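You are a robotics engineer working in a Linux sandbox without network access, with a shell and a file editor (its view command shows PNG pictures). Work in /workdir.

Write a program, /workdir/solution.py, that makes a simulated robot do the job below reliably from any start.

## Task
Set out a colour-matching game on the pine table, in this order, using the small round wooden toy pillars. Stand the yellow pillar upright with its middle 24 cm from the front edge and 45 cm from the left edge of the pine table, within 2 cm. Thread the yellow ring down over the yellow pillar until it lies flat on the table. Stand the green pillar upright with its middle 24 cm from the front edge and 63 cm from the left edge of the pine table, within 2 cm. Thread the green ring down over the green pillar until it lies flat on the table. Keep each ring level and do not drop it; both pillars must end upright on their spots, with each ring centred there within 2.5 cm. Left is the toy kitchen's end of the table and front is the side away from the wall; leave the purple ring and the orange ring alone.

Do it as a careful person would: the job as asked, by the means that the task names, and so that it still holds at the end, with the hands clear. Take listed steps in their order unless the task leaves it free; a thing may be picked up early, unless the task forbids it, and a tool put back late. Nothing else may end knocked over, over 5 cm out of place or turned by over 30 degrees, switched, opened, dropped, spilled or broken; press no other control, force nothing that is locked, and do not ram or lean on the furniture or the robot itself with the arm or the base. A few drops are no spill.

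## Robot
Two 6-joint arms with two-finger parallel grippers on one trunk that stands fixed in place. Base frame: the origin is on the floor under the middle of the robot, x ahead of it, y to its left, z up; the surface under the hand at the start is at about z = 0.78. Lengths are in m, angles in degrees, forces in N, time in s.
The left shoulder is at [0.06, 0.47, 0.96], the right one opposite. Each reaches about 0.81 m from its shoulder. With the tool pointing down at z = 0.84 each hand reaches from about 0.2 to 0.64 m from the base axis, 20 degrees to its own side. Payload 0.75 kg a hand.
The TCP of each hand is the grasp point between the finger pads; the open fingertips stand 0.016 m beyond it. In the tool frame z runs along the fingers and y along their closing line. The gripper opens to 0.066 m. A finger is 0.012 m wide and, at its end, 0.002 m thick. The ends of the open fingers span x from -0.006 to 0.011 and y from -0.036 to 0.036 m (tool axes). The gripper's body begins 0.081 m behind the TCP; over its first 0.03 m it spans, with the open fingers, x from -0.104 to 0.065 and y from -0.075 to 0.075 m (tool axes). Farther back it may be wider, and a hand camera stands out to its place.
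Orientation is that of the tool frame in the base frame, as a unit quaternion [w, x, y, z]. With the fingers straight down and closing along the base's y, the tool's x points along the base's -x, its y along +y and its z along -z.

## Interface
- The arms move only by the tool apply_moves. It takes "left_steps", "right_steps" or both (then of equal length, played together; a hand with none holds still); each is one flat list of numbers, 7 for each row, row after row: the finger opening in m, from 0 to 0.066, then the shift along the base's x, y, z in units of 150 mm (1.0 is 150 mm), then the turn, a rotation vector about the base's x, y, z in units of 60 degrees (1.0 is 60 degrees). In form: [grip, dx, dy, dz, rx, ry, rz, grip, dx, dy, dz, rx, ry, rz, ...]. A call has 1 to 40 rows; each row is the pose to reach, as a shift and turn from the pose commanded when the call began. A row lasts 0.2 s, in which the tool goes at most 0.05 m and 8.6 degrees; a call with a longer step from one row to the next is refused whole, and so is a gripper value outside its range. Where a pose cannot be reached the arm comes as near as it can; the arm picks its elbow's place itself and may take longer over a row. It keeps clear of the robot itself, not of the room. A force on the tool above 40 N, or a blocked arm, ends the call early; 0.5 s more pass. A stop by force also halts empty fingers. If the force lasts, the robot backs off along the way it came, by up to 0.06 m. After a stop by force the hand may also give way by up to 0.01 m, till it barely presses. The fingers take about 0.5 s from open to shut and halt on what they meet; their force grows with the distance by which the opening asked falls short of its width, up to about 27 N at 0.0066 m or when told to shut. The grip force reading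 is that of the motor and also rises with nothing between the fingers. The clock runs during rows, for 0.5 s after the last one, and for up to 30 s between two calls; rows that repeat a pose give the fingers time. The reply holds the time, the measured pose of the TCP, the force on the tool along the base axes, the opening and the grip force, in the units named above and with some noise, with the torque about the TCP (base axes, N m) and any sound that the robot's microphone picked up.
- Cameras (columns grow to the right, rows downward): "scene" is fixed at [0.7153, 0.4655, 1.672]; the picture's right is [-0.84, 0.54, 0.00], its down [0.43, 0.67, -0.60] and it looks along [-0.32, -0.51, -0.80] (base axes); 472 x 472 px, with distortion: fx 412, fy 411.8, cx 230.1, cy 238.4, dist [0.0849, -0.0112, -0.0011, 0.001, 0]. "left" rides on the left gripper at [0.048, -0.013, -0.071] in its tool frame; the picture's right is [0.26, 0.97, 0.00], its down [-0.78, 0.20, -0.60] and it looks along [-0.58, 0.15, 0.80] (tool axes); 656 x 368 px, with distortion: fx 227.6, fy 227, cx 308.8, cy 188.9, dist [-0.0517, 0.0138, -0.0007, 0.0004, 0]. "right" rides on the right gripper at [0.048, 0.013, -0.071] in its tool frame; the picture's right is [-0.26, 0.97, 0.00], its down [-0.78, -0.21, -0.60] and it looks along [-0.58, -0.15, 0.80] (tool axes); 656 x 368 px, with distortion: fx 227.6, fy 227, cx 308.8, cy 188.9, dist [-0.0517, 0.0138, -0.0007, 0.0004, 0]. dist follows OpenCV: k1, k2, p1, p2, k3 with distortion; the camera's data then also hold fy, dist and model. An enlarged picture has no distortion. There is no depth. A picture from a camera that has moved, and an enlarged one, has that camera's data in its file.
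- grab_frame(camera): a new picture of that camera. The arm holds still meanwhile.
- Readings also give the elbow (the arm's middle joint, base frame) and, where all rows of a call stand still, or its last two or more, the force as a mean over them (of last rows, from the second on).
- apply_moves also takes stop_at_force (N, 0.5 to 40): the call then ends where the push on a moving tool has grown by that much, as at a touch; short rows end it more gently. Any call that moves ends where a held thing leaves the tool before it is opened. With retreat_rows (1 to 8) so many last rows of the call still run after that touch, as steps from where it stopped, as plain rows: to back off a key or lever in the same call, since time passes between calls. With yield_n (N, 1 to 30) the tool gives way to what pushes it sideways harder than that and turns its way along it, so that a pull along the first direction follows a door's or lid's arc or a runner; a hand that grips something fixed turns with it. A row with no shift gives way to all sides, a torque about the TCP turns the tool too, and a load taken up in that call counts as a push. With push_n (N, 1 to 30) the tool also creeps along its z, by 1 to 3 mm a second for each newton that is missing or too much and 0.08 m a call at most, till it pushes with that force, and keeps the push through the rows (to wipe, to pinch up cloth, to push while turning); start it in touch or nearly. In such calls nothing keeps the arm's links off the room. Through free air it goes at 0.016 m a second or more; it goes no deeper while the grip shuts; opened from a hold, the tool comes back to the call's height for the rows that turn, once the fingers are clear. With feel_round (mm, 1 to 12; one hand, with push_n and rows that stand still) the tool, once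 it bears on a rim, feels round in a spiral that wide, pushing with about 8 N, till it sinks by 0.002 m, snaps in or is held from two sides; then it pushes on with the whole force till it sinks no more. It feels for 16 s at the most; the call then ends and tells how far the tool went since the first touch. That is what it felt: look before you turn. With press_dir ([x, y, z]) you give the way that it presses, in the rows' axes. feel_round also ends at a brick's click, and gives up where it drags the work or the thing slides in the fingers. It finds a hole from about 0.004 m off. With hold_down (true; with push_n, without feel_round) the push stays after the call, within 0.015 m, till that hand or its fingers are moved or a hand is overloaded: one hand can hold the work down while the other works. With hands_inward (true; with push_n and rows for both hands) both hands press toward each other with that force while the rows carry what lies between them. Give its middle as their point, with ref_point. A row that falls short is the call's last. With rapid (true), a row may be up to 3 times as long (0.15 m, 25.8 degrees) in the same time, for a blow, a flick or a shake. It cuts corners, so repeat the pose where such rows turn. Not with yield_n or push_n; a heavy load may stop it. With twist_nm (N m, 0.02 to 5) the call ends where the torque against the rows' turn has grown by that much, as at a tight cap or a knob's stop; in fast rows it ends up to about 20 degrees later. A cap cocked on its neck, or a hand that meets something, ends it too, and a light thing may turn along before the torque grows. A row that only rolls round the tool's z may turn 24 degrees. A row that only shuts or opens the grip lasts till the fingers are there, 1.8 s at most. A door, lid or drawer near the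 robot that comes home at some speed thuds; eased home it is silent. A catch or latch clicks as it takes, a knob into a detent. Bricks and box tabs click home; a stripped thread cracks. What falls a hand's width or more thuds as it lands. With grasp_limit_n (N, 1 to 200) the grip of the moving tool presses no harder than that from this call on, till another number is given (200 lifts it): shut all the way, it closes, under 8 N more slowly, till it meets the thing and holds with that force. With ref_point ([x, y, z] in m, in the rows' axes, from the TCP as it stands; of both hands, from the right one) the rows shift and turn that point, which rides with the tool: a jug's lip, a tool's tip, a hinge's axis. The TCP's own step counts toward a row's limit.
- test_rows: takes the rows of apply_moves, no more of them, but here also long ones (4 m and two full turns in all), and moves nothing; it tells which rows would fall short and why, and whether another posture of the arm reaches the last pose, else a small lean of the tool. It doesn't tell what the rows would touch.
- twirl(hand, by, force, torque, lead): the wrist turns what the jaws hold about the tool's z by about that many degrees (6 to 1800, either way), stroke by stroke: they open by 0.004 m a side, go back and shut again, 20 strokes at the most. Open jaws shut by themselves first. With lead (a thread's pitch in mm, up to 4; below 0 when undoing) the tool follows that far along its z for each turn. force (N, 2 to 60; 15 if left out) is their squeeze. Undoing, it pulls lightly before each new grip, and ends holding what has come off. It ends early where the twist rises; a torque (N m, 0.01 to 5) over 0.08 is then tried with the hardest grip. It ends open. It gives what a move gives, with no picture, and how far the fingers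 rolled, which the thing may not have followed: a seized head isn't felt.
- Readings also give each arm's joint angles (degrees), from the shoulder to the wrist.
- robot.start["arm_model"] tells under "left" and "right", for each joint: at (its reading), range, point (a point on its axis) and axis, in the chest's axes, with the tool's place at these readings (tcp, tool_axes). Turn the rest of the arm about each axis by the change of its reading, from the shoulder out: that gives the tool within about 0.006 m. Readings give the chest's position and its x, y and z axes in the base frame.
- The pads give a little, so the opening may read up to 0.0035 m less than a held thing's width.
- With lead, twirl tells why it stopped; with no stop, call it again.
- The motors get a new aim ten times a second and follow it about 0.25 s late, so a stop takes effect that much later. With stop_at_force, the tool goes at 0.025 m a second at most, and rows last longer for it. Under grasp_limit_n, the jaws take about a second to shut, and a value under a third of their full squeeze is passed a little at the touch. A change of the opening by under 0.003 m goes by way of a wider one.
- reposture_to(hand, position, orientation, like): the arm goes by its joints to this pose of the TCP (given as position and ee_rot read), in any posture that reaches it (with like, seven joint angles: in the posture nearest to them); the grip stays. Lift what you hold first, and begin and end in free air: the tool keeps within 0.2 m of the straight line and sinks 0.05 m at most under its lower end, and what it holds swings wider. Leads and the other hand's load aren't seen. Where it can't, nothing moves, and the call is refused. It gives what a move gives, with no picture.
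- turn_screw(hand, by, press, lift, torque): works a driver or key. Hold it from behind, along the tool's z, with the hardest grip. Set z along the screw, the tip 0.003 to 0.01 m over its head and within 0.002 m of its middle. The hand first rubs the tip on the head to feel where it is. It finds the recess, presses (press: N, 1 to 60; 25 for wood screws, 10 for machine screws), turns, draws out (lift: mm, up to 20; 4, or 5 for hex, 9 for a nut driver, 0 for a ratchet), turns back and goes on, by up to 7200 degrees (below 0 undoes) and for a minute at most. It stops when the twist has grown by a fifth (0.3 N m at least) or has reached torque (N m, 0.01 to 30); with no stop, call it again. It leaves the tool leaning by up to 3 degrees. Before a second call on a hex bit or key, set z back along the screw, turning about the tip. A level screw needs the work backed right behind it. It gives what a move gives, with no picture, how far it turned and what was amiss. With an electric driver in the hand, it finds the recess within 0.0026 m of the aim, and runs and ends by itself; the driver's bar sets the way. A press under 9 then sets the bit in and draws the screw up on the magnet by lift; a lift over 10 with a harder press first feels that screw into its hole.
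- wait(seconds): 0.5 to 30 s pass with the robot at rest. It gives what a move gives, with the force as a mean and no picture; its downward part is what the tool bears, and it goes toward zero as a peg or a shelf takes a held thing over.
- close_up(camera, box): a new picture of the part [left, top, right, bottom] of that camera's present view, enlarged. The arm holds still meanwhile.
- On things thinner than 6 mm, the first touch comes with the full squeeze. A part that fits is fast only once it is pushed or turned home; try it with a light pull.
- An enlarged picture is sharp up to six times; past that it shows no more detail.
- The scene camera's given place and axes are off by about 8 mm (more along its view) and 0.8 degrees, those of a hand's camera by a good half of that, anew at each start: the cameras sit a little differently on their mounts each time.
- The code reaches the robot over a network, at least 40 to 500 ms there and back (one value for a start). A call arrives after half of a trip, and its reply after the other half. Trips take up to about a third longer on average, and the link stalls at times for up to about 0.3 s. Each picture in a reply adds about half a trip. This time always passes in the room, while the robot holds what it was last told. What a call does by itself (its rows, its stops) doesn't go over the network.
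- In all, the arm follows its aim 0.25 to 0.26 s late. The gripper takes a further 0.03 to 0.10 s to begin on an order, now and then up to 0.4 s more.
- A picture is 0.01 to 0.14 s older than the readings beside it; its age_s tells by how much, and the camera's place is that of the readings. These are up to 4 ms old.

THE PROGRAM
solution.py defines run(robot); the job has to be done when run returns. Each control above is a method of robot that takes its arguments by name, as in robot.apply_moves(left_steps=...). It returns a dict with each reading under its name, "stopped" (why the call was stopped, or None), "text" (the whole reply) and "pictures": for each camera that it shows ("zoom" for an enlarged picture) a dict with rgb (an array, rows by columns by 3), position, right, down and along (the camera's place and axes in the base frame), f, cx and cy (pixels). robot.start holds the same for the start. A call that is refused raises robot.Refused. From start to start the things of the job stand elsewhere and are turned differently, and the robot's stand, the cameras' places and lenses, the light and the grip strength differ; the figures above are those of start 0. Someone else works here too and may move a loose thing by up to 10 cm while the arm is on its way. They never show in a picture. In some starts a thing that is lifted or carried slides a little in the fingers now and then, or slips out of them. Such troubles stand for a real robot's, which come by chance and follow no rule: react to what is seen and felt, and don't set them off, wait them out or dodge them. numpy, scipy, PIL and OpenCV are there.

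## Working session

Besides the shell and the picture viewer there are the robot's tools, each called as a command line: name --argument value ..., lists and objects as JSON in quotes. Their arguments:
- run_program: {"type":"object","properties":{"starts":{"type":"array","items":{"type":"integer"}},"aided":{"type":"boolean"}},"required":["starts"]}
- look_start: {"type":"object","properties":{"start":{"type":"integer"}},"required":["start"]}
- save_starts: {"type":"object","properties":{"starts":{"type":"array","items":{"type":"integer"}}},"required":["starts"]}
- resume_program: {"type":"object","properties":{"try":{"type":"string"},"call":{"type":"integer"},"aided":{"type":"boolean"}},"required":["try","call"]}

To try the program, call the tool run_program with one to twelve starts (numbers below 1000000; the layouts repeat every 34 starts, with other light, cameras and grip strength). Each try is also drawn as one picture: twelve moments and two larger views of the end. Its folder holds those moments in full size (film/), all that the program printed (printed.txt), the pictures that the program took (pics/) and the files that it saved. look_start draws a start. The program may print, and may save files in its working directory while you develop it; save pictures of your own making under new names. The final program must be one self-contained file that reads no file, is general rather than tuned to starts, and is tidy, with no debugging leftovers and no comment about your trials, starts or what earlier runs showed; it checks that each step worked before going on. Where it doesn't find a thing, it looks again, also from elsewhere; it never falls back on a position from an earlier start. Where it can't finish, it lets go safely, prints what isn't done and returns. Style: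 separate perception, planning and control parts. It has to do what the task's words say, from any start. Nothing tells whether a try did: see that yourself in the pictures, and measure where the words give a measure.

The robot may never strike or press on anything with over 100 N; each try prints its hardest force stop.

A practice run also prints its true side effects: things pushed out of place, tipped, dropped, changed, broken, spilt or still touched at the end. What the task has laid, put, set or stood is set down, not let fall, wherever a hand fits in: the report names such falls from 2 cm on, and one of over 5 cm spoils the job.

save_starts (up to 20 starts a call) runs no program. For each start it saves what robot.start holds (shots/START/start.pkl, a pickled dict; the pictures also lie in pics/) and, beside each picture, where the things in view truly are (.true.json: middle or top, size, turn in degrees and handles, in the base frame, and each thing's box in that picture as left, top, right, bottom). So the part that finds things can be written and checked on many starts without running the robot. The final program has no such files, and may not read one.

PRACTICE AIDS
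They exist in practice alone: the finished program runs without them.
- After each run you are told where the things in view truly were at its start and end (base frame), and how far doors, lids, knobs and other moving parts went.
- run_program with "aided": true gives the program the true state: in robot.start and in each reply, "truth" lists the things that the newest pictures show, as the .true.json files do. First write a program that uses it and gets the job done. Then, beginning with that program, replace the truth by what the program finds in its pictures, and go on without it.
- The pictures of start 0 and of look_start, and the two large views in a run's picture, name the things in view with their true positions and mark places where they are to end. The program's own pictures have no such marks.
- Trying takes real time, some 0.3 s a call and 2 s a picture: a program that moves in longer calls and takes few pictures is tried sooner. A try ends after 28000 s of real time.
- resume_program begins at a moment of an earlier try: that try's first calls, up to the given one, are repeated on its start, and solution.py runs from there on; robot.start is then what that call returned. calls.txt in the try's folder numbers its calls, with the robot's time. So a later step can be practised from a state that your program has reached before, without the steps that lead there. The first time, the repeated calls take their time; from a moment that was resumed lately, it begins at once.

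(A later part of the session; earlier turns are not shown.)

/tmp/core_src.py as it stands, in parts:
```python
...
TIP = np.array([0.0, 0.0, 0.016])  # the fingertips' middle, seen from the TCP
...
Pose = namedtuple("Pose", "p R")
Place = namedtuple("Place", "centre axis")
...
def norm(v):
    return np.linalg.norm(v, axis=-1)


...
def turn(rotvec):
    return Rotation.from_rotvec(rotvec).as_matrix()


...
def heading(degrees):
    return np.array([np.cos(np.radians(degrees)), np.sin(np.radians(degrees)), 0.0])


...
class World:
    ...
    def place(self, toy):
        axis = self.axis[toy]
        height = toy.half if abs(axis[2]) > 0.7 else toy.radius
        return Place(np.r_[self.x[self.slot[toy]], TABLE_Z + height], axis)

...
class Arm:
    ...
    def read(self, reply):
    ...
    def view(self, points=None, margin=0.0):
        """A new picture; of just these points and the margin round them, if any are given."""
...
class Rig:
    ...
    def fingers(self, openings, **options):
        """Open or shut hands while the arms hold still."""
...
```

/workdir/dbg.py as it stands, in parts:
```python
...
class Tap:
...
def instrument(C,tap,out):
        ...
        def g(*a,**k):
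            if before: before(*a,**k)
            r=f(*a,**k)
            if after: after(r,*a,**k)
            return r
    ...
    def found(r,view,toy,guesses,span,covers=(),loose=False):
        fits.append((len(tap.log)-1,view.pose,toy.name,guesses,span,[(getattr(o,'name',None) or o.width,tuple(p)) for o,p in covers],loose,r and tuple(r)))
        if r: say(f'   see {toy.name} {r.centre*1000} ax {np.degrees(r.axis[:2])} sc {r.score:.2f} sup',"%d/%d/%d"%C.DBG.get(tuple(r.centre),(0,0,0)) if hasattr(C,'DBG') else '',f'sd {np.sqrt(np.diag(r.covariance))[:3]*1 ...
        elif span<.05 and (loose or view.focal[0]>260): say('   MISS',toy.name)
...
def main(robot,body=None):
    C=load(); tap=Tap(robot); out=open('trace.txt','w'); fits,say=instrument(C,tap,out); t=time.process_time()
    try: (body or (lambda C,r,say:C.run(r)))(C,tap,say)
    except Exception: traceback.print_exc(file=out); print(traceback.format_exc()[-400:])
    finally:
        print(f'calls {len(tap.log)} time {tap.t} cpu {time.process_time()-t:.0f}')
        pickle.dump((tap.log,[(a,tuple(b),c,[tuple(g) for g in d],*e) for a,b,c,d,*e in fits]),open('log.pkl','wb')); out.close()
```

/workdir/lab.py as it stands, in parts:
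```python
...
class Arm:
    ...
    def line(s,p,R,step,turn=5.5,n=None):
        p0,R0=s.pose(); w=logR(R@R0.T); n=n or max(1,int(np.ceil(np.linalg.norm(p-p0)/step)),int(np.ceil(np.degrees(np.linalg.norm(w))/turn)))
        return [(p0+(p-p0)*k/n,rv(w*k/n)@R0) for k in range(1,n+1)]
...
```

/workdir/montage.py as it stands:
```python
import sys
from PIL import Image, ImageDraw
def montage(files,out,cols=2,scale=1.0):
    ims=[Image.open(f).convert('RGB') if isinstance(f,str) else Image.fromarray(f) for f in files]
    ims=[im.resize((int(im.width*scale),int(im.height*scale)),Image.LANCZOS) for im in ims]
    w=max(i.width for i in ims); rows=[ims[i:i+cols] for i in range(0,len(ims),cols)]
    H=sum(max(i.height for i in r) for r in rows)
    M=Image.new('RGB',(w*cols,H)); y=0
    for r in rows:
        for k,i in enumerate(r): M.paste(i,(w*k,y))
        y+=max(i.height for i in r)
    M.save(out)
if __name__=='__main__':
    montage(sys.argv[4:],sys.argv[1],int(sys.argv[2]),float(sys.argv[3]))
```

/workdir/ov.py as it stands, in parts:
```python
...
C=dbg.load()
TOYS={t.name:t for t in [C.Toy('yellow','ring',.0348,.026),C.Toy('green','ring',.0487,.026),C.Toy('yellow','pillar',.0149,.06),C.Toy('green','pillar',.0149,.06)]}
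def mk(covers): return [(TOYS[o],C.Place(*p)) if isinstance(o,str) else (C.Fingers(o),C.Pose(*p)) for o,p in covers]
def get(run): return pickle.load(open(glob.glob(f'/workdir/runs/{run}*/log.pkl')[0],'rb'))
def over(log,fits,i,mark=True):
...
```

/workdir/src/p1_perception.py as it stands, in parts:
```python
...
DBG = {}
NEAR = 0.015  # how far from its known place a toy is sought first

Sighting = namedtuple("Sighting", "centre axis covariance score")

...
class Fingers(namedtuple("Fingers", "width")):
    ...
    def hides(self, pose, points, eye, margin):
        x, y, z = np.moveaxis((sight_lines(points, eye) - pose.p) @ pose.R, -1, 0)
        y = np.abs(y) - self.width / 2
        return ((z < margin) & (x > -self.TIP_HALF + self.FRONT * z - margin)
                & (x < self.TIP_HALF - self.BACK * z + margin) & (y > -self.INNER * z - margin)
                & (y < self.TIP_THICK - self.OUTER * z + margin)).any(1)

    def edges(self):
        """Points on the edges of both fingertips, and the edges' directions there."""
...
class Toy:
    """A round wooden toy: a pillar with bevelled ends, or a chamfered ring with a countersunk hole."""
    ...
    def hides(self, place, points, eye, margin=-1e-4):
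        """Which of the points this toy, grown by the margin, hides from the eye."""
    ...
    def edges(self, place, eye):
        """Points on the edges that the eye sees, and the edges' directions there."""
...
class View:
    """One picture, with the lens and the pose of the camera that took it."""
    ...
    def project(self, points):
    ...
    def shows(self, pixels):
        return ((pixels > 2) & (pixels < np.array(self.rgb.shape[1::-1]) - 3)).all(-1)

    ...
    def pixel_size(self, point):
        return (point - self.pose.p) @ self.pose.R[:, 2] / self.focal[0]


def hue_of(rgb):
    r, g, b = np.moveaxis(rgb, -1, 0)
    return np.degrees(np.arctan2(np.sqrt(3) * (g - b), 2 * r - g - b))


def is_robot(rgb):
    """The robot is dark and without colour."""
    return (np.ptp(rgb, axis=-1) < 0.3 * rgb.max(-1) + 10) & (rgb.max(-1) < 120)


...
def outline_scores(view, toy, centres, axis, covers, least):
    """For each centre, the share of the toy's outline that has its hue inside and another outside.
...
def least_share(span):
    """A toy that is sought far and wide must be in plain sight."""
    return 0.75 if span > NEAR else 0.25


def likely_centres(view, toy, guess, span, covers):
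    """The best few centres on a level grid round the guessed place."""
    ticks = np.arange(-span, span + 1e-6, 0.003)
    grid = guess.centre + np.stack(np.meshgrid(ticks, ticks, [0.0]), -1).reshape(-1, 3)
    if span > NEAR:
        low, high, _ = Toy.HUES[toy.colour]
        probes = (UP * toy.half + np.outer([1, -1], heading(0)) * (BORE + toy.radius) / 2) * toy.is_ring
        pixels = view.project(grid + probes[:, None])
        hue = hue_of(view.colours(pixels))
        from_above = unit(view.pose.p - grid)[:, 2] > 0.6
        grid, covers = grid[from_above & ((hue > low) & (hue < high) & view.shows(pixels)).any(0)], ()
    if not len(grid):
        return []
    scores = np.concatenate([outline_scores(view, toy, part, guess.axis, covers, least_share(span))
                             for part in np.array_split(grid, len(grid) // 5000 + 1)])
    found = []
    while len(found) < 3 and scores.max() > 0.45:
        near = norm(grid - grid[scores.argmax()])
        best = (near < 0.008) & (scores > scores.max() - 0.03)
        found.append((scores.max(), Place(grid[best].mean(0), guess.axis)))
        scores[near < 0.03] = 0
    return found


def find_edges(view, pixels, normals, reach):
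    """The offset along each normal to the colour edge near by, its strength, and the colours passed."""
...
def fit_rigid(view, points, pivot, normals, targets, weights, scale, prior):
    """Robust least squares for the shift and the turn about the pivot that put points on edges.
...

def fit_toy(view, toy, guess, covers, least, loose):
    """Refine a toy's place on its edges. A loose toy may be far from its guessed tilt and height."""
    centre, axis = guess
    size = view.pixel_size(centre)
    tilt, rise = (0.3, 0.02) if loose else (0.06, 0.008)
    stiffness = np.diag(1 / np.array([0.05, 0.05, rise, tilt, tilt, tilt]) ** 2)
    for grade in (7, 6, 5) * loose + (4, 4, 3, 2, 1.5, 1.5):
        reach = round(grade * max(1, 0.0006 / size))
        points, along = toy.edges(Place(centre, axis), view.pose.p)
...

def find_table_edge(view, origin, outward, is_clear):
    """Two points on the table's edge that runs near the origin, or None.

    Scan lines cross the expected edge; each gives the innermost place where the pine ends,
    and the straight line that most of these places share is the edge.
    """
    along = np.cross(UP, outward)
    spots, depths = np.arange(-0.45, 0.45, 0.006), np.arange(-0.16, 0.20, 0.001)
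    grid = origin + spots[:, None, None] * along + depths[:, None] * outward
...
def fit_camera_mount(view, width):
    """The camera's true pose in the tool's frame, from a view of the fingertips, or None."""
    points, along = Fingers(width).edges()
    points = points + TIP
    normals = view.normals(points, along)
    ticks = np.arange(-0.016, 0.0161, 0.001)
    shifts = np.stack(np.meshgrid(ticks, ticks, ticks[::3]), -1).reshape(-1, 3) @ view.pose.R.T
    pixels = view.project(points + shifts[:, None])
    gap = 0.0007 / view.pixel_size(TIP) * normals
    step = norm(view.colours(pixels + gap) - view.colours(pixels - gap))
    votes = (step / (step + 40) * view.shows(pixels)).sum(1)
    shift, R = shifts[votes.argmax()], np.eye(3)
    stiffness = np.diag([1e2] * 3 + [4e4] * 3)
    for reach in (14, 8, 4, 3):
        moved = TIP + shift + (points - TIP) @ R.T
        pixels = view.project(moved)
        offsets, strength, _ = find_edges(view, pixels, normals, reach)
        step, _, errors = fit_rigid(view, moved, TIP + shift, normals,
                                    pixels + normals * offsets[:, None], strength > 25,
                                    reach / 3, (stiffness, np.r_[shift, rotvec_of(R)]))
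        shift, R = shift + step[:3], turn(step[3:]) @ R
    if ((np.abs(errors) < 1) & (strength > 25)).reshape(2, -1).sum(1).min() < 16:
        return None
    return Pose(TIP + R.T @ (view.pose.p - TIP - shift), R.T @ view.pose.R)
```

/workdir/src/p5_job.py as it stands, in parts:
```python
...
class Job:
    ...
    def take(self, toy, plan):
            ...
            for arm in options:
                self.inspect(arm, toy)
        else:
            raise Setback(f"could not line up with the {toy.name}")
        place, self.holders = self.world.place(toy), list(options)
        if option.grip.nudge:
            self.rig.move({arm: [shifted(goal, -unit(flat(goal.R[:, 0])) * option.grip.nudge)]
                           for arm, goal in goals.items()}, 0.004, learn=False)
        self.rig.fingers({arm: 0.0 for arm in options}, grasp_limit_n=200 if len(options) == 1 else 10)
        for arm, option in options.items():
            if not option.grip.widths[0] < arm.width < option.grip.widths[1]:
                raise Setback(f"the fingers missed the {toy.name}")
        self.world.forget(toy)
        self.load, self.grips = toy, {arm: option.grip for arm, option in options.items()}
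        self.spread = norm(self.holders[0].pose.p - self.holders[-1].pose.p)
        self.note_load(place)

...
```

run_program --starts '[0]' --aided true

```text
start 0: the program ran to its end; ended at 108 s after 90 calls; force stops 0; side effects: none; picture: runs/015_start0/film.png
truly, at the start (base frame, m): toy pillar middle [0.379, 0.08, 0.81], turned 107.0 degrees; pine table top [0.47, -0.245, 0.78], turned -90.0 degrees; stacking ring middle [0.391, 0.235, 0.793], turned 44.0 degrees; toy pillar middle [0.396, 0.027, 0.81], turned -36.0 degrees; stacking ring middle [0.368, -0.092, 0.793], turned 45.0 degrees; letter block X middle [0.486, -0.35, 0.799], turned -90.0 degrees; letter block V middle [0.555, -0.333, 0.799], turned -90.0 degrees; letter block W middle [0.386, -0.43, 0.799], turned -90.0 degrees; board book middle [0.646, -0.3, 0.788], turned -90.0 degrees; letter block Y middle [0.506, -0.43, 0.799], turned -90.0 degrees
truly, at the end (base frame, m): toy pillar middle [0.379, 0.08, 0.81], turned 107.0 degrees; pine table top [0.47, -0.245, 0.78], turned -90.0 degrees; stacking ring middle [0.402, 0.236, 0.793], turned 60.0 degrees; toy pillar middle [0.396, 0.027, 0.81], turned -36.0 degrees; stacking ring middle [0.368, -0.092, 0.793], turned 45.0 degrees; letter block W middle [0.386, -0.43, 0.799], turned -90.0 degrees; letter block X middle [0.486, -0.35, 0.799], turned -90.0 degrees; letter block Y middle [0.506, -0.43, 0.799], turned -90.0 degrees; board book middle [0.426, -0.56, 0.788], turned -84.0 degrees; toy van middle [0.741, 0.341, 0.802], turned -110.0 degrees; letter block V middle [0.555, -0.333, 0.799], turned -90.0 degrees; wax crayon middle [0.6, -0.52, 0.786], turned -87.0 degrees; wax crayon middle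 [0.59, -0.55, 0.786], turned -92.0 degrees; wax crayon middle [0.58, -0.58, 0.786], turned -83.0 degrees; wax crayon middle [0.57, -0.61, 0.786], turned -87.0 degrees; wax crayon middle [0.56, -0.64, 0.786], turned -87.0 degrees
lean 15 200 0
before [391. 234. 793.] 0 w 0.0659 rel back 16.5 side 1.1 up 6.3 ax [0.2 0.1]
after  [400. 236. 793.] 0 w 0.0519 rel back 25.2 side -0.2 up 6.7 ax [ 0.3 -0.2]
lean 15 6 0
before [400. 236. 793.] 0 w 0.0659 rel back 15.5 side 1.1 up 7.5 ax [ 0.2 -0. ]
after  [401. 235. 793.] 0 w 0.0612 rel back 15.1 side 0.0 up 7.4 ax [ 0.2 -0.1]
lean 0 200 0
before [401. 235. 793.] 0 w 0.0659 rel back 17.1 side -0.2 up 7.6 ax [0.1 0. ]
after  [401. 235. 793.] 0 w 0.0608 rel back 17.0 side 0.1 up 7.6 ax [-0.1  0.1]
lean 15 200 1
before [401. 235. 793.] 0 w 0.0659 rel back 16.4 side -0.9 up 6.4 ax [0.2 0.1]
after  [401. 236. 793.] 0 w 0.0597 rel back 15.9 side -0.1 up 6.3 ax [0.1 0.2]
lean 25 200 0
^^^^^^^^^^^^^^^^^^^^^^^^^^^^^^^^^^^^^^^^^^^^^^^^^^^^^^^^^^^^^^^^^^^^^^^^^^^^^^^^^^^^^^^
  File "/workdir/dbg.py", line 27, in g
    r=f(*a,**k)
  File "/tmp/core_src.py", line 1092, in take
    self.inspect(arm, toy)
    ~~~~~~~~~~~~^^^^^^^^^^
  File "/tmp/core_src.py", line 1039, in inspect
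    raise Setback(f"the {toy.name} is not where it was")
core.Setback: the yellow ring is not where it was

calls 91 time 107.8 cpu 8
```

```bash
cd /workdir; grep '^\[' runs/015_start0/trace.txt | tail -12 | cut -c1-200; python3 ov.py 015 3 0.75 86 89 90
```

```text
[79 t92] == take yellow ring
[80 t98] move l [412.8 306.9 870. ] e [ 0.5 -0.8  2.4] r 1.9 w 65.9 F [-6  1 -4] | r [ 300.  -399.6 1000. ] e [-0.7  0.5  1.3] r 0.4 w 65.9 F [-6 -3 -7]
[81 t98]    see yellow ring [408.7 243.8 790.5] ax [-1. -1.] sc 0.77 sup 181/200/224 sd [0.3 1.  0.9] d [-4.1  1.5 -2.5] err [ 7.  8. -2.] true tilt 0
[82 t100] move l [412.2 283.3 821. ] e [ 4.5 -0.3  5.4] r 0.6 w 65.9 F [-2  1 -2]
[83 t102] move l [412.2 283.3 821. ] e [ 2.7 -2.2  3.4] r 0.5 w 65.9 F [10 -2 -2]
[84 t103] move l [412.2 283.3 821. ] e [-1.1 -0.7 -1. ] r 0.2 w 65.9 F [ 2  0 -2]
[85 t103]    see yellow ring [410.8 240.7 792.7] ax [-1.1 -0.4] sc 0.70 sup 186/191/205 sd [0.2 0.4 0.3] d [-1.5 -0.9 -0.3] err [ 9.  5. -0.] true tilt 0
[86 t105] move l [411.2 265.6 786. ] e [ 0.2 -1.2  2.8] r 0.2 w 65.9 F [-1  0  0]
[87 t106] move l [411.2 265.6 786. ] e [-3.8 -0.2  0. ] r 0.3 w 65.9 F [-6  1 -2]
[88 t108] move l [411.2 265.6 786. ] e [-1.3  1.5 -1.1] r 0.5 w 65.9 F [-8  3 -1]
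[89 t108]    MISS yellow ring
[90 t108] SETBACK the yellow ring is not where it wasTraceback (most recent call last):
  File "/workdir/ov.py", line 19, in <module>
    log,fits=get(sys.argv[1]); montage([over(log,fits,int(i.rstrip('r')),i[-1]!='r') for i in sys.argv[4:]],'view/m.png',int(sys.argv[2]),float(sys.argv[3]))
                                        ~~~~^^^^^^^^^^^^^^^^^^^^^^^^^^^^^^^^^^^^^^^^
  File "/workdir/ov.py", line 9, in over
    pic=list(log[i][2]['pictures'].values())[0]; im=pic['rgb'].copy()
        ~~~~~~~~~~~~~~~~~~~~~~~~~~~~~~~~~~~~^^^
IndexError: list index out of range
```

View /workdir/view/m.png

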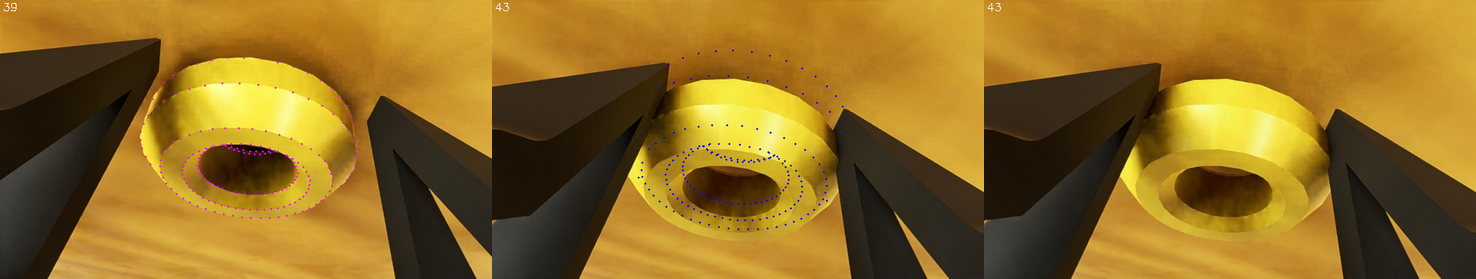

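```bash
cd /workdir; python3 ov.py 015 3 0.75 85 89 90
```

```text
(no output)
```

View /workdir/view/m.png

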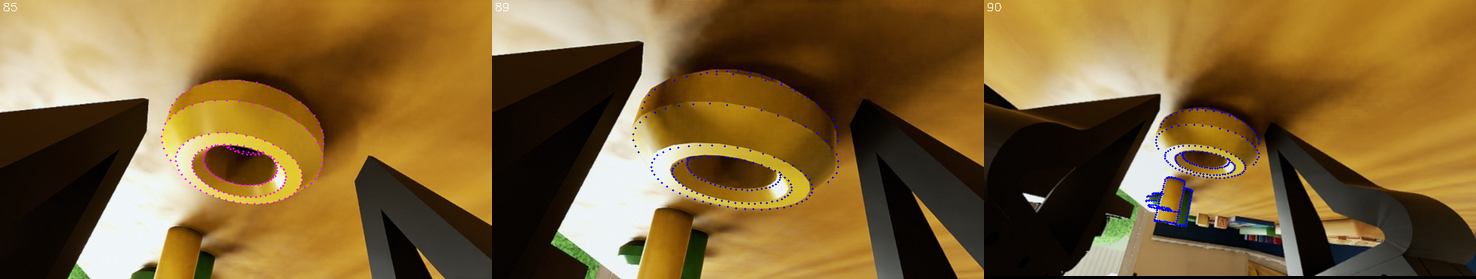

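```bash
cd /workdir; python3 - <<'E'
p='src/p1_perception.py'; s=open(p).read()
old=s[s.index('def fit_toy('):s.index('def find_table_edge(')]
new='''def visible_edges(view, toy, place, covers):
    points, along = toy.edges(place, view.pose.p)
    for other, at in covers:
        free = ~other.hides(at, points, view.pose.p, 0.0015)
        points, along = points[free], along[free]
    return points, along


def best_shift(view, points, along, shifts, gap):
    """The shift that lays the points best on edges in the picture, whatever their colours."""
    pixels = view.project(points + shifts[:, None])
    across = max(1, gap / view.pixel_size(points.mean(0))) * view.normals(points, along)
    step = norm(view.colours(pixels + across) - view.colours(pixels - across))
    return shifts[(step / (step + 40) * view.shows(pixels)).sum(1).argmax()]


def fit_toy(view, toy, guess, covers, least, loose):
    """Refine a toy's place on its edges. A loose toy may be far from its guessed tilt and height."""
    centre, axis = guess
    size = view.pixel_size(centre)
    tilt, rise = (0.3, 0.02) if loose else (0.06, 0.008)
    stiffness = np.diag(1 / np.array([0.05, 0.05, rise, tilt, tilt, tilt]) ** 2)
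    for grade in (7, 6, 5) * loose + (4, 4, 3, 2, 1.5, 1.5):
        reach = round(grade * max(1, 0.0006 / size))
        points, along = visible_edges(view, toy, Place(centre, axis), covers)
        if len(points) < 20:
            return None
        pixels, normals = view.project(points), view.normals(points, along)
        offsets, strength, colours = find_edges(view, pixels, normals, reach)
        weights = np.minimum(strength / 30, 1) ** 2 * (strength > 5) * ~is_robot(colours).any(1)
        strayed = np.r_[centre - guess.centre, np.cross(guess.axis, axis)]
        step, information, errors = fit_rigid(
            view, points, centre, normals, pixels + normals * offsets[:, None], weights,
            reach / 4, (stiffness, strayed))
        centre, axis = centre + step[:3], turn(step[3:]) @ axis
    support = ((np.abs(errors) < max(0.8, 0.0006 / size)) & (weights > 0)).sum()
    if support < max(70 if toy.is_ring else 25, 0.62 * (weights > 0).sum()):
        return None
    to_place = np.eye(6)
    to_place[3:, 3:] = np.cross(np.eye(3), axis).T
    noise = max(0.3, 0.0001 / size) ** 2 * support / 6
    covariance = noise * to_place @ np.linalg.inv(information) @ to_place.T
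    covariance += np.diag([0.0002] * 3 + [0.003] * 3) ** 2
    hue = outline_scores(view, toy, centre[None], axis, covers, least)[0]
    sharp = ((np.abs(errors) < max(0.6, 0.0003 / size)) & (weights > 0.1)).mean()
    DBG[tuple(centre)] = (support, (weights > 0).sum(), len(points))
    return Sighting(centre, axis, covariance, hue, sharp)


def find_toy(view, toy, guesses, span, covers=(), loose=False):
    """The toy as seen within the span of one of the guessed places, or None.

    Far and wide a toy is known by its hue. Near its known place sharp edges will do as well, since
    glare and shade can wash the hue out.
    """
    candidates = [c for guess in guesses for c in likely_centres(view, toy, guess, span, covers)]
    places = [place for _, place in sorted(candidates, key=lambda c: -c[0])[:3]]
    for guess in guesses if span <= NEAR else ():
        points, along = visible_edges(view, toy, guess, covers)
        if len(points) >= 20 and view.shows(view.project(points)).mean() > 0.5:
            shift = best_shift(view, points, along, level_grid(span, 0.001), 0.0007)
            places += [guess, guess._replace(centre=guess.centre + shift)]
    fits = filter(None, [fit_toy(view, toy, place, covers, least_share(span), loose) for place in places])
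    fits = [fit for fit in fits if (fit.hue > 0.8 if span > NEAR else fit.hue > 0.55 or fit.sharp > 0.5)]
    return max(fits, key=lambda fit: fit.hue + 2 * fit.sharp, default=None)


'''
s=s.replace(old,new)
s=s.replace('"centre axis covariance score"','"centre axis covariance hue sharp"')
s=s.replace('''def likely_centres(view, toy, guess, span, covers):
    """The best few centres on a level grid round the guessed place."""
    ticks = np.arange(-span, span + 1e-6, 0.003)
    grid = guess.centre + np.stack(np.meshgrid(ticks, ticks, [0.0]), -1).reshape(-1, 3)
''','''def level_grid(span, pitch):
    ticks = np.arange(-span, span + 1e-6, pitch)
    return np.stack(np.meshgrid(ticks, ticks, [0.0]), -1).reshape(-1, 3)


def likely_centres(view, toy, guess, span, covers):
    """The best few centres on a level grid round the guessed place."""
    grid = guess.centre + level_grid(span, 0.003)
''')
s=s.replace('''    pixels = view.project(points + shifts[:, None])
    gap = 0.0007 / view.pixel_size(TIP) * normals
    step = norm(view.colours(pixels + gap) - view.colours(pixels - gap))
    votes = (step / (step + 40) * view.shows(pixels)).sum(1)
    shift, R = shifts[votes.argmax()], np.eye(3)
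''','''    shift, R = best_shift(view, points, along, shifts, 0.0007), np.eye(3)
''')
open(p,'w').write(s)
p='dbg.py'; s=open(p).read()
s=s.replace("sc {r.score:.2f}","hue {r.hue:.2f} sh {r.sharp:.2f}")
open(p,'w').write(s)
E
cat > c2.py <<'E'
import sys,time,numpy as np
from ov import *
rng=np.random.default_rng(0); pos=[];neg=[];t=time.process_time();n=0
for run in sys.argv[1:]:
    log,fits=get(run)
    for i,pose,name,guesses,span,covers,loose,r in fits:
        if span>.05: continue
        v=C.View(list(log[i][2]['pictures'].values())[0],C.Pose(*pose)); g=[C.Place(*x) for x in guesses]
        f=C.find_toy(v,TOYS[name],g,span,mk(covers),loose); n+=2
        if (f is None)!=(r is None) or f and np.linalg.norm(f.centre-r[0])>.0015: print(run,i,name,'was',r and (r[0]-g[0].centre)*1000,'now',f and ((f.centre-g[0].centre)*1000,np.degrees(f.axis[:2]),round(f.hue,2),round(f.sharp,2)))
        if f: pos.append((f.hue,f.sharp))
        d=C.heading(rng.uniform(0,360))*rng.uniform(.03,.07)
        f=C.find_toy(v,TOYS[name],[C.Place(g[0].centre+d,g[0].axis)],span,mk(covers),loose)
        if f and (r is None or np.linalg.norm(f.centre-r[0])>.004): print('FALSE',run,i,name,(f.centre-g[0].centre)*1000,round(f.hue,2),round(f.sharp,2))
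print(len(pos),np.percentile(pos,[0,5,25,50],axis=0)*100,(time.process_time()-t)/n)
E
python3 c2.py 013 014 015
```

```text
FALSE 013 10 yellow pillar [-0.1 -1.6 10.7] 0.61 0.43
013 11 green ring was None now (array([-0.4, -0.2,  0.2]), array([-0.8,  1. ]), np.float64(1.0), np.float64(0.48))
013 57 yellow ring was None now (array([ 4.1, -0.8,  2.8]), array([0. , 1.2]), np.float64(1.0), np.float64(0.43))
014 11 green ring was None now (array([-0.7, -0.6,  0.6]), array([-0.8,  0.8]), np.float64(1.0), np.float64(0.5))
FALSE 014 11 yellow pillar [ 18.5 -50.2  -5.5] 0.0 0.91
014 43 yellow ring was None now (array([2.7, 0.6, 2.8]), array([-1.5, -1.3]), np.float64(0.6), np.float64(0.26))
015 11 green ring was None now (array([ 0.2, -0.7,  0.8]), array([-1.,  1.]), np.float64(1.0), np.float64(0.48))
015 81 yellow pillar was None now (array([ 1.3,  5.3, -0.1]), array([-2., -0.]), np.float64(0.33), np.float64(0.9))
FALSE 015 81 yellow pillar [ 17.9 -48.4  -0.8] 0.24 0.72
015 81 green pillar was None now (array([ 0.6,  5.3, -0.7]), array([-0.7, -0.3]), np.float64(0.51), np.float64(0.87))
015 89 yellow ring was None now (array([-0.8, -0.1, -0.4]), array([-0.5, -0.2]), np.float64(0.5), np.float64(0.89))
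015 90 yellow ring was None now (array([-0.8, -0.3, -0.6]), array([-0.6, -0.1]), np.float64(0.56), np.float64(0.71))
015 90 yellow pillar was None now (array([ 1.5,  0.7, -1.1]), array([-0.2,  0.6]), np.float64(0.27), np.float64(0.53))
015 90 green pillar was None now (array([ 1.2,  4.2, -0.4]), array([-0.3,  0.2]), np.float64(0.11), np.float64(0.52))
94 [[10.8 25.8]
 [54.3 45.4]
 [90.  63.3]
 [97.8 80.6]] 0.0814974104913793
```

```bash
cd /workdir; cat > c3.py <<'E'
import sys,time,numpy as np
from ov import *
for run,ii in (('013',57),('014',43)):
    log,fits=get(run)
    for i,pose,name,guesses,span,covers,loose,r in fits:
        if i!=ii: continue
        v=C.View(list(log[i][2]['pictures'].values())[0],C.Pose(*pose)); g=[C.Place(*x) for x in guesses]
        for span in (.006,.009,.012,.015):
            f=C.find_toy(v,TOYS[name],g,span,mk(covers),loose)
            print(span,f and ((f.centre-g[0].centre)*1000,np.degrees(f.axis[:2]),round(f.hue,2),round(f.sharp,2)))
for run in ('013','014','015'):
    log,fits=get(run); o=[]
    for i,pose,name,guesses,span,covers,loose,r in fits:
        v=C.View(list(log[i][2]['pictures'].values())[0],C.Pose(*pose)); g=[C.Place(*x) for x in guesses]
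        if span>.05 or v.focal[0]<260: continue
        f=C.find_toy(v,TOYS[name],g,span,mk(covers),loose)
        o.append(f and f'{name[0]}{name.split()[1][0]}{f.sharp:.2f}')
    print(*o)
E
python3 c3.py
```

```text
0.006 (array([ 4.1, -0.8,  2.8]), array([0. , 1.2]), np.float64(1.0), np.float64(0.43))
0.009 (array([ 4.4, -0.8,  2.7]), array([0.3, 1.3]), np.float64(1.0), np.float64(0.41))
0.012 (array([ 4.1, -0.9,  2.9]), array([0.3, 1.1]), np.float64(1.0), np.float64(0.41))
0.015 (array([ 4.1, -0.9,  2.9]), array([0.3, 1.1]), np.float64(1.0), np.float64(0.41))
0.006 (array([5.9, 1.7, 1.2]), array([-1.9, -1.3]), np.float64(1.0), np.float64(0.38))
0.009 (array([2.7, 0.6, 2.8]), array([-1.5, -1.3]), np.float64(0.6), np.float64(0.26))
0.012 (array([4.7, 1.1, 2.7]), array([ 1., -0.]), np.float64(1.0), np.float64(0.43))
0.015 (array([4.7, 1.1, 2.7]), array([ 1., -0.]), np.float64(1.0), np.float64(0.43))
yp0.73 yp0.88 yp0.88 yp0.86 yp0.84 yp0.85 yp0.63 yp0.63 yp0.81 yr0.84 yr0.80 yr0.43
yp0.78 yp0.82 yp0.56 yp0.62 yp0.80 yr0.80 yr0.80 yr0.26
yr0.83 yr0.80 yr0.83 yr0.85 yr0.86 yr0.86 yr0.85 yr0.93 yr0.92 yr0.89 yr0.83 yr0.87 yr0.88 yr0.81 yr0.89
```

```bash
cd /workdir; cat > c3.py <<'E'
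import sys,time,numpy as np
from ov import *
ims=[]
for run,ii in (('013',57),('014',43)):
    log,fits=get(run)
    for i,pose,name,guesses,span,covers,loose,r in fits:
        if i!=ii: continue
        v=C.View(list(log[i][2]['pictures'].values())[0],C.Pose(*pose)); g=[C.Place(*x) for x in guesses][0]; toy=TOYS[name]; cov=mk(covers)
        print(covers[0][0],len(covers))
        pts,al=C.visible_edges(v,toy,g,cov); print('best',C.best_shift(v,pts,al,C.level_grid(.015,.001),.0007)*1000)
        print([(round(s,2),(p.centre-g.centre)*1000) for s,p in C.likely_centres(v,toy,g,.015,cov)])
        for d in ((9,2,0),(8,1,0),(11,2,0),(7,0,1)):
            f=C.fit_toy(v,toy,g._replace(centre=g.centre+np.array(d)/1000),cov,.25,True)
            print(d,f and ((f.centre-g.centre)*1000,np.degrees(f.axis[:2]),round(f.hue,2),round(f.sharp,2),C.DBG[tuple(f.centre)]))
            if d==(9,2,0): ims.append(over(log,[(i,pose,name,guesses,span,covers,loose,f and tuple(f))],i))
        f=C.find_toy(v,toy,[g],.012,cov,True); ims.append(over(log,[(i,pose,name,guesses,span,covers,loose,f and tuple(f))],i))
montage(ims,'view/m.png',2,1)
E
python3 c3.py
```

```text
0.0499 1
best [9. 1. 0.]
[(np.float64(1.0), array([9.8, 0. , 0. ]))]
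(9, 2, 0) (array([ 4.1, -0.9,  2.3]), array([-1. ,  0.7]), np.float64(1.0), np.float64(0.35), (np.int64(94), np.int64(113), 178))
(8, 1, 0) (array([ 4.2, -1. ,  2.8]), array([0.5, 2.1]), np.float64(0.99), np.float64(0.35), (np.int64(89), np.int64(107), 176))
(11, 2, 0) (array([ 3.5, -1. ,  2.7]), array([-1.2,  1.5]), np.float64(0.99), np.float64(0.38), (np.int64(99), np.int64(117), 178))
(7, 0, 1) (array([ 3.8, -1. ,  2.8]), array([-0.7,  1.4]), np.float64(0.99), np.float64(0.39), (np.int64(100), np.int64(111), 174))
0.0523 1
best [9. 3. 0.]
[(np.float64(1.0), array([9. , 3.8, 0. ]))]
(9, 2, 0) (array([-3.9, -1.9,  6.3]), array([-0.5, -2.7]), np.float64(0.6), np.float64(0.2), (np.int64(72), np.int64(112), 188))
(8, 1, 0) None
(11, 2, 0) (array([2.2, 0.3, 2.9]), array([-2.8, -3.4]), np.float64(0.6), np.float64(0.25), (np.int64(90), np.int64(106), 193))
(7, 0, 1) None
```

View /workdir/view/m.png

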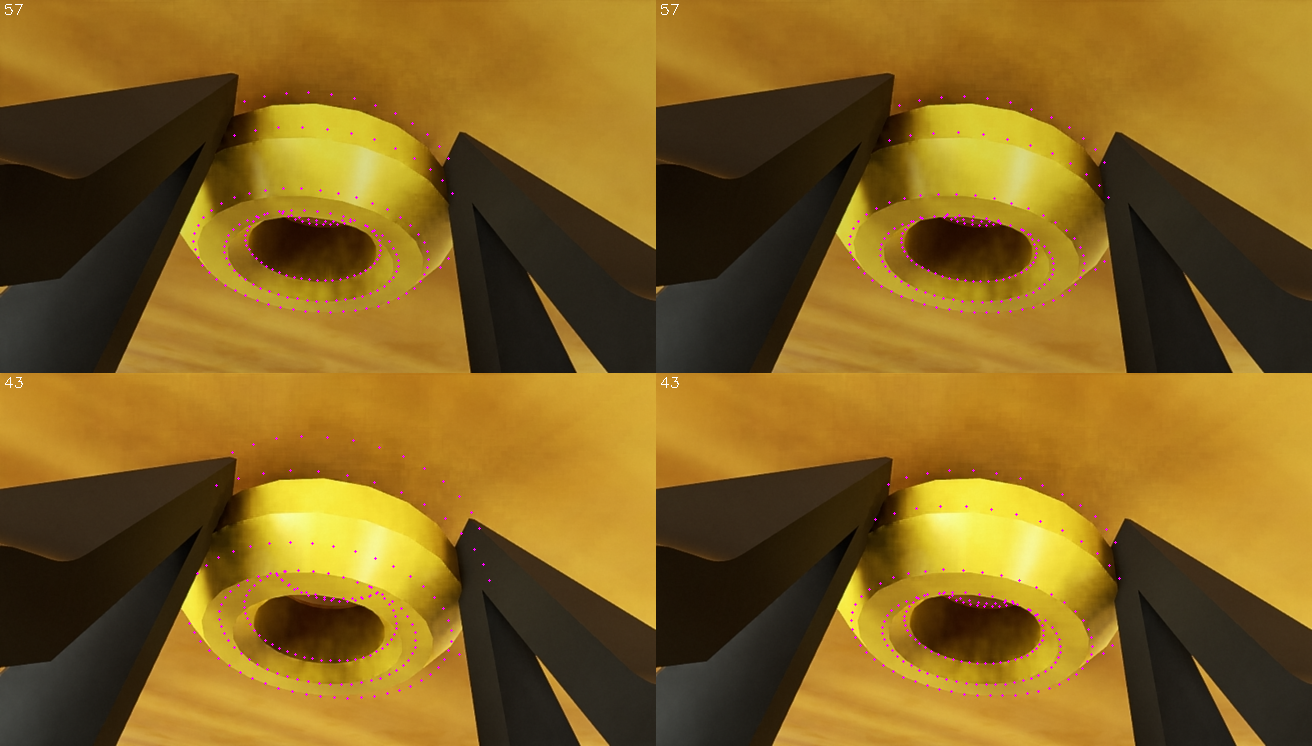

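```bash
cd /workdir; cat > c3.py <<'E'
import sys,time,numpy as np
from ov import *
ims=[]
f0=C.fit_rigid
def fr(view,points,pivot,normals,targets,weights,scale,prior):
    r=f0(view,points,pivot,normals,targets,weights,scale,prior)
    print('  scale',scale,'step',r[0][:3]*1000,np.degrees(r[0][3:]),'n',(weights>0).sum(),len(points),'err',np.percentile(np.abs(r[2][weights>0]),[50,80]))
    if len(ims)<4:
        im=view.rgb.astype(np.uint8).copy()
        for a,b,w in zip(view.project(points),targets,weights):
            cv2.circle(im,tuple(int(x) for x in a),1,(0,0,255),-1)
            if w>0: cv2.line(im,tuple(int(x) for x in a),tuple(int(x) for x in b),(255,0,0),1)
        ims.append(im)
    return r
C.fit_rigid=fr
for run,ii in (('013',57),):
    log,fits=get(run)
    for i,pose,name,guesses,span,covers,loose,r in fits:
        if i!=ii: continue
        v=C.View(list(log[i][2]['pictures'].values())[0],C.Pose(*pose)); g=[C.Place(*x) for x in guesses][0]; toy=TOYS[name]; cov=mk(covers)
        print(v.pixel_size(g.centre),g)
        for loose in (True,False):
            f=C.fit_toy(v,toy,g._replace(centre=g.centre+np.array((9,1,0))/1000),cov,.25,loose)
            print(f and ((f.centre-g.centre)*1000,np.degrees(f.axis[:2]),round(f.hue,2),round(f.sharp,2),C.DBG[tuple(f.centre)]))
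montage(ims,'view/m.png',2,1)
E
python3 c3.py
```

```text
0.0002478720155581894 Place(centre=array([0.4, 0.2, 0.8]), axis=array([-0.,  0.,  1.]))
  scale 4.0 step [-4.9 -2.   2.9] [ -0.7  -0.  -17.4] n 173 176 err [0.9 2. ]
  scale 3.5 step [ 0.3  0.2 -0.1] [ 0.1 -0.1 17.3] n 172 175 err [1.  2.4]
  scale 2.75 step [-0.2 -0.1  0.1] [-0.   0.  18.1] n 174 177 err [1.5 3.1]
  scale 2.25 step [-0.3 -0.1  0.2] [-0.2  0.1 18.7] n 174 177 err [2. 4.]
  scale 2.25 step [ 0.9  0.3 -0.5] [-0.2  0.2 16.8] n 174 177 err [1.1 2.4]
  scale 1.75 step [ 0. -0.  0.] [-0.1  0.2 17. ] n 175 177 err [1.  2.1]
  scale 1.25 step [-2.3 -0.9  1.4] [-0.3  0.5 20.7] n 163 177 err [4.8 8.8]
  scale 0.75 step [ 1.3  0.5 -1.2] [-0.4  0.6  2.8] n 92 176 err [0.5 2.2]
  scale 0.75 step [ 0.6  0.3 -0.2] [-0.   0.4 13.1] n 131 175 err [0.8 2. ]
(array([ 4.4, -0.8,  2.7]), array([0.3, 1.3]), np.float64(1.0), np.float64(0.41), (np.int64(109), np.int64(131), 175))
  scale 2.25 step [-1.6 -0.7  0.9] [-0.7 -0.1 -6.6] n 175 176 err [0.6 1.1]
  scale 2.25 step [ 0.3  0.1 -0.2] [-0.  0.  0.] n 173 175 err [0.6 1.1]
  scale 1.75 step [ 0.1  0.  -0.1] [ 0.  -0.1 -0.1] n 175 177 err [0.5 1. ]
  scale 1.25 step [ 0.1  0.1 -0.1] [ 0.1 -0.2  0. ] n 175 177 err [0.4 0.9]
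  scale 0.75 step [ 0.2  0.1 -0.1] [ 0.1 -0.2 -0. ] n 177 177 err [0.3 0.7]
  scale 0.75 step [0. 0. 0.] [ 0. -0.  0.] n 178 178 err [0.3 0.7]
(array([8.2, 0.6, 0.5]), array([-0.5,  0.8]), np.float64(1.0), np.float64(0.88), (np.int64(173), np.int64(178), 178))
```

View /workdir/view/m.png

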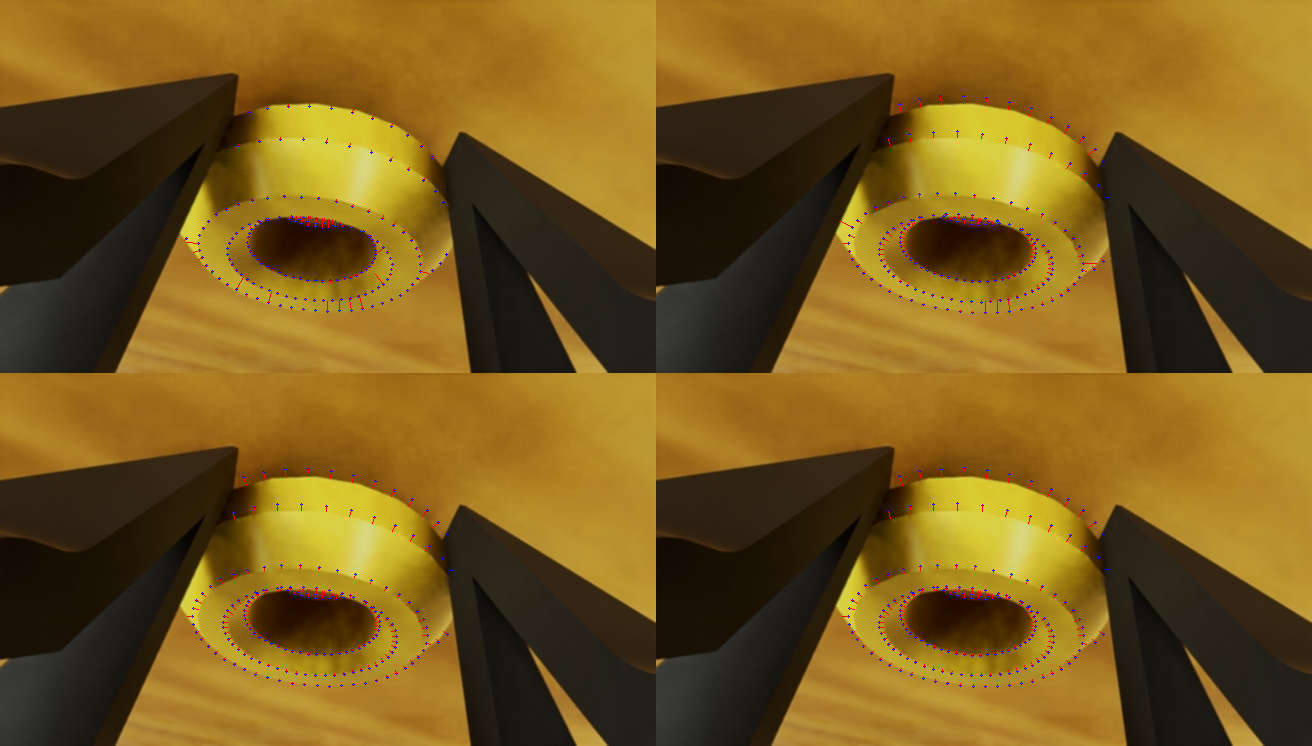

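```bash
cd /workdir; python3 - <<'E'
p='src/p1_perception.py'; s=open(p).read()
s=s.replace('''    stiffness = np.diag(1 / np.array([0.05, 0.05, rise, tilt, tilt, tilt]) ** 2)
    for grade''','''    for grade''')
s=s.replace('''        strayed = np.r_[centre - guess.centre, np.cross(guess.axis, axis)]
''','''        strayed = np.r_[centre - guess.centre, np.cross(guess.axis, axis)]
        stiffness = np.diag(1 / np.array([0.05, 0.05, rise, tilt, tilt, tilt]) ** 2)
        stiffness[3:, 3:] += 1e7 * np.outer(axis, axis)  # a spin about the axis means nothing
''')
s=s.replace('''    if support < max(70 if toy.is_ring else 25, 0.62 * (weights > 0).sum()):
        return None
''','''    if support < max(70 if toy.is_ring else 25, 0.62 * (weights > 0).sum()):
        return None
    low, high, _ = Toy.HUES[toy.colour]
    if not low - 15 < np.median(hue_of(view.colours(view.project(0.8 * points + 0.2 * centre)))) < high - 6:
        return None
''')
open(p,'w').write(s)
p='src/p5_job.py'; s=open(p).read()
s=s.replace('''        self.rig.fingers({arm: 0.0 for arm in options}, grasp_limit_n=200 if len(options) == 1 else 10)
''','''        for force in (6, 200 if len(options) == 1 else 12):
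            self.rig.fingers({arm: 0.0 for arm in options}, grasp_limit_n=force)
''')
open(p,'w').write(s)
E
python3 c2.py 013 014 015; cat > solution.py <<'E'
import sys; sys.path.insert(0,'/workdir')
import dbg
def run(robot): dbg.main(robot)
E
```

```text
FALSE 013 10 yellow pillar [-0.2 -1.3 10.8] 0.61 0.44
013 11 green ring was None now (array([-0.3, -0.2,  0.2]), array([-1.1,  0.9]), np.float64(1.0), np.float64(0.48))
013 57 yellow ring was None now (array([8.2, 0.6, 0.5]), array([-0.5,  0.8]), np.float64(1.0), np.float64(0.88))
014 11 green ring was None now (array([-0.7, -0.6,  0.6]), array([-0.7,  0.8]), np.float64(1.0), np.float64(0.5))
014 43 yellow ring was None now (array([8.6, 2.9, 0.3]), array([-0.1,  0.4]), np.float64(1.0), np.float64(0.88))
015 11 green ring was None now (array([ 0.3, -0.6,  0.6]), array([-0.8,  1. ]), np.float64(1.0), np.float64(0.48))
015 81 yellow pillar was None now (array([ 1.3,  5.4, -0. ]), array([-2., -0.]), np.float64(0.33), np.float64(0.9))
015 81 green pillar was None now (array([ 0.6,  5.3, -0.7]), array([-0.7, -0.3]), np.float64(0.51), np.float64(0.87))
015 89 yellow ring was None now (array([-0.8, -0.1, -0.4]), array([-0.5, -0.2]), np.float64(0.5), np.float64(0.89))
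015 90 yellow ring was None now (array([-0.8, -0.3, -0.6]), array([-0.6, -0.1]), np.float64(0.56), np.float64(0.7))
015 90 yellow pillar was None now (array([ 1.4,  3.6, -0.2]), array([-0.6,  1.5]), np.float64(0.25), np.float64(0.52))
015 90 green pillar was None now (array([ 1.2,  4.2, -0.4]), array([-0.3,  0.2]), np.float64(0.11), np.float64(0.52))
94 [[10.8 37.3]
 [54.3 47.2]
 [90.  68.4]
 [98.2 81.3]] 0.08758128149137931
```

run_program --starts '[0]' --aided true

```text
start 0: the program ran to its end; ended at 75 s after 54 calls; force stops 0; side effects: stack ring is still touched; picture: runs/016_start0/film.png
truly, at the start (base frame, m): toy pillar middle [0.379, 0.08, 0.81], turned 107.0 degrees; pine table top [0.47, -0.245, 0.78], turned -90.0 degrees; stacking ring middle [0.391, 0.235, 0.793], turned 44.0 degrees; toy pillar middle [0.396, 0.027, 0.81], turned -36.0 degrees; stacking ring middle [0.368, -0.092, 0.793], turned 45.0 degrees; letter block X middle [0.486, -0.35, 0.799], turned -90.0 degrees; letter block V middle [0.555, -0.333, 0.799], turned -90.0 degrees; letter block W middle [0.386, -0.43, 0.799], turned -90.0 degrees; board book middle [0.646, -0.3, 0.788], turned -90.0 degrees; letter block Y middle [0.506, -0.43, 0.799], turned -90.0 degrees
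truly, at the end (base frame, m): toy pillar middle [0.479, 0.11, 0.81], turned 107.0 degrees; pine table top [0.47, -0.245, 0.78], turned -90.0 degrees; stacking ring middle [0.434, 0.161, 0.86], turned -2.0 degrees; toy pillar middle [0.396, 0.027, 0.81], turned -36.0 degrees; stacking ring middle [0.368, -0.092, 0.793], turned 45.0 degrees; letter block W middle [0.386, -0.43, 0.799], turned -90.0 degrees; letter block X middle [0.486, -0.35, 0.799], turned -90.0 degrees; letter block Y middle [0.506, -0.43, 0.799], turned -90.0 degrees; board book middle [0.426, -0.56, 0.788], turned -84.0 degrees; letter block V middle [0.555, -0.333, 0.799], turned -90.0 degrees; toy van middle [0.741, 0.341, 0.802], turned -110.0 degrees; toy car middle [0.679, 0.46, 0.802], turned -60.0 degrees; wax crayon middle [0.6, -0.52, 0.786], turned -87.0 degrees; letter block A middle [0.779, 0.014, 0.803], turned -87.0 degrees; wax crayon middle [0.59, -0.55, 0.786], turned -92.0 degrees; wax crayon middle [0.58, -0.58, 0.786], turned -83.0 degrees
_src.py", line 1291, in run
    self.thread(colour)
    ~~~~~~~~~~~^^^^^^^^
  File "/tmp/core_src.py", line 1285, in thread
    self.lower_onto(pillar)
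    ~~~~~~~~~~~~~~~^^^^^^^^
  File "/workdir/dbg.py", line 27, in g
    r=f(*a,**k)
  File "/tmp/core_src.py", line 1239, in lower_onto
    raise Setback(f"the {pillar.name} is not where it was")
core.Setback: the yellow pillar is not where it was

calls 55 time 74.7 cpu 10
```

```bash
cd /workdir; grep '^\[' runs/016_start0/trace.txt | tail -14 | cut -c1-200; python3 ov.py 016 2 1 54 54r
```

```text
[47 t64] move l [386.2 234.6 786. ] e [-0.  -1.   0.9] r 0.2 w 65.9 F [-4  3 -1]
[48 t65] fingers [('left', 0.0566, 4.2)]
[49 t66] fingers [('left', 0.053, 26.7)]
[49 t66] == carry
[50 t68] move l [386.7 233.6 799.1] e [ 0.7 -0.9 -0.2] r 0.3 w 53.0 F [ 2 -3 -3]
[51 t68]    see yellow ring [410.9 238.8 805.5] ax [-0.6  1.3] hue 1.00 sh 0.84 sup 177/183/186 sd [0.3 0.2 0.3] d [8.5 0.9 0.8] err [11.  5.  0.] true tilt 1
[51 t68] LOAD yellow ring [410.9 238.8 805.5] ax [-0.6  1.3]
[52 t72] move l [429.2 184.2 798.4] e [-2.4 -0.2 -2.5] r 1.9 w 53.0 F [-7  5 -3]
[52 t72] == lower_onto yellow pillar
[53 t75] move l [427.  184.1 856.4] e [ 0.1 -0.7 -2.6] r 0.9 w 53.0 F [ 4 -3 -4]
[54 t75]    see yellow ring [444.5 166.3 860.2] ax [0.7 0.4] hue 1.00 sh 0.86 sup 174/183/186 sd [0.3 0.3 0.3] d [ 0.1 -0.  -0.1] err [11.  5.  0.] true tilt 2
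[54 t75]    MISS yellow pillar
[54 t75] LOAD yellow ring [444.5 166.3 860.2] ax [0.7 0.4] miss [-47.5  52.5   7.2] seen False
[54 t75] SETBACK the yellow pillar is not where it was
```

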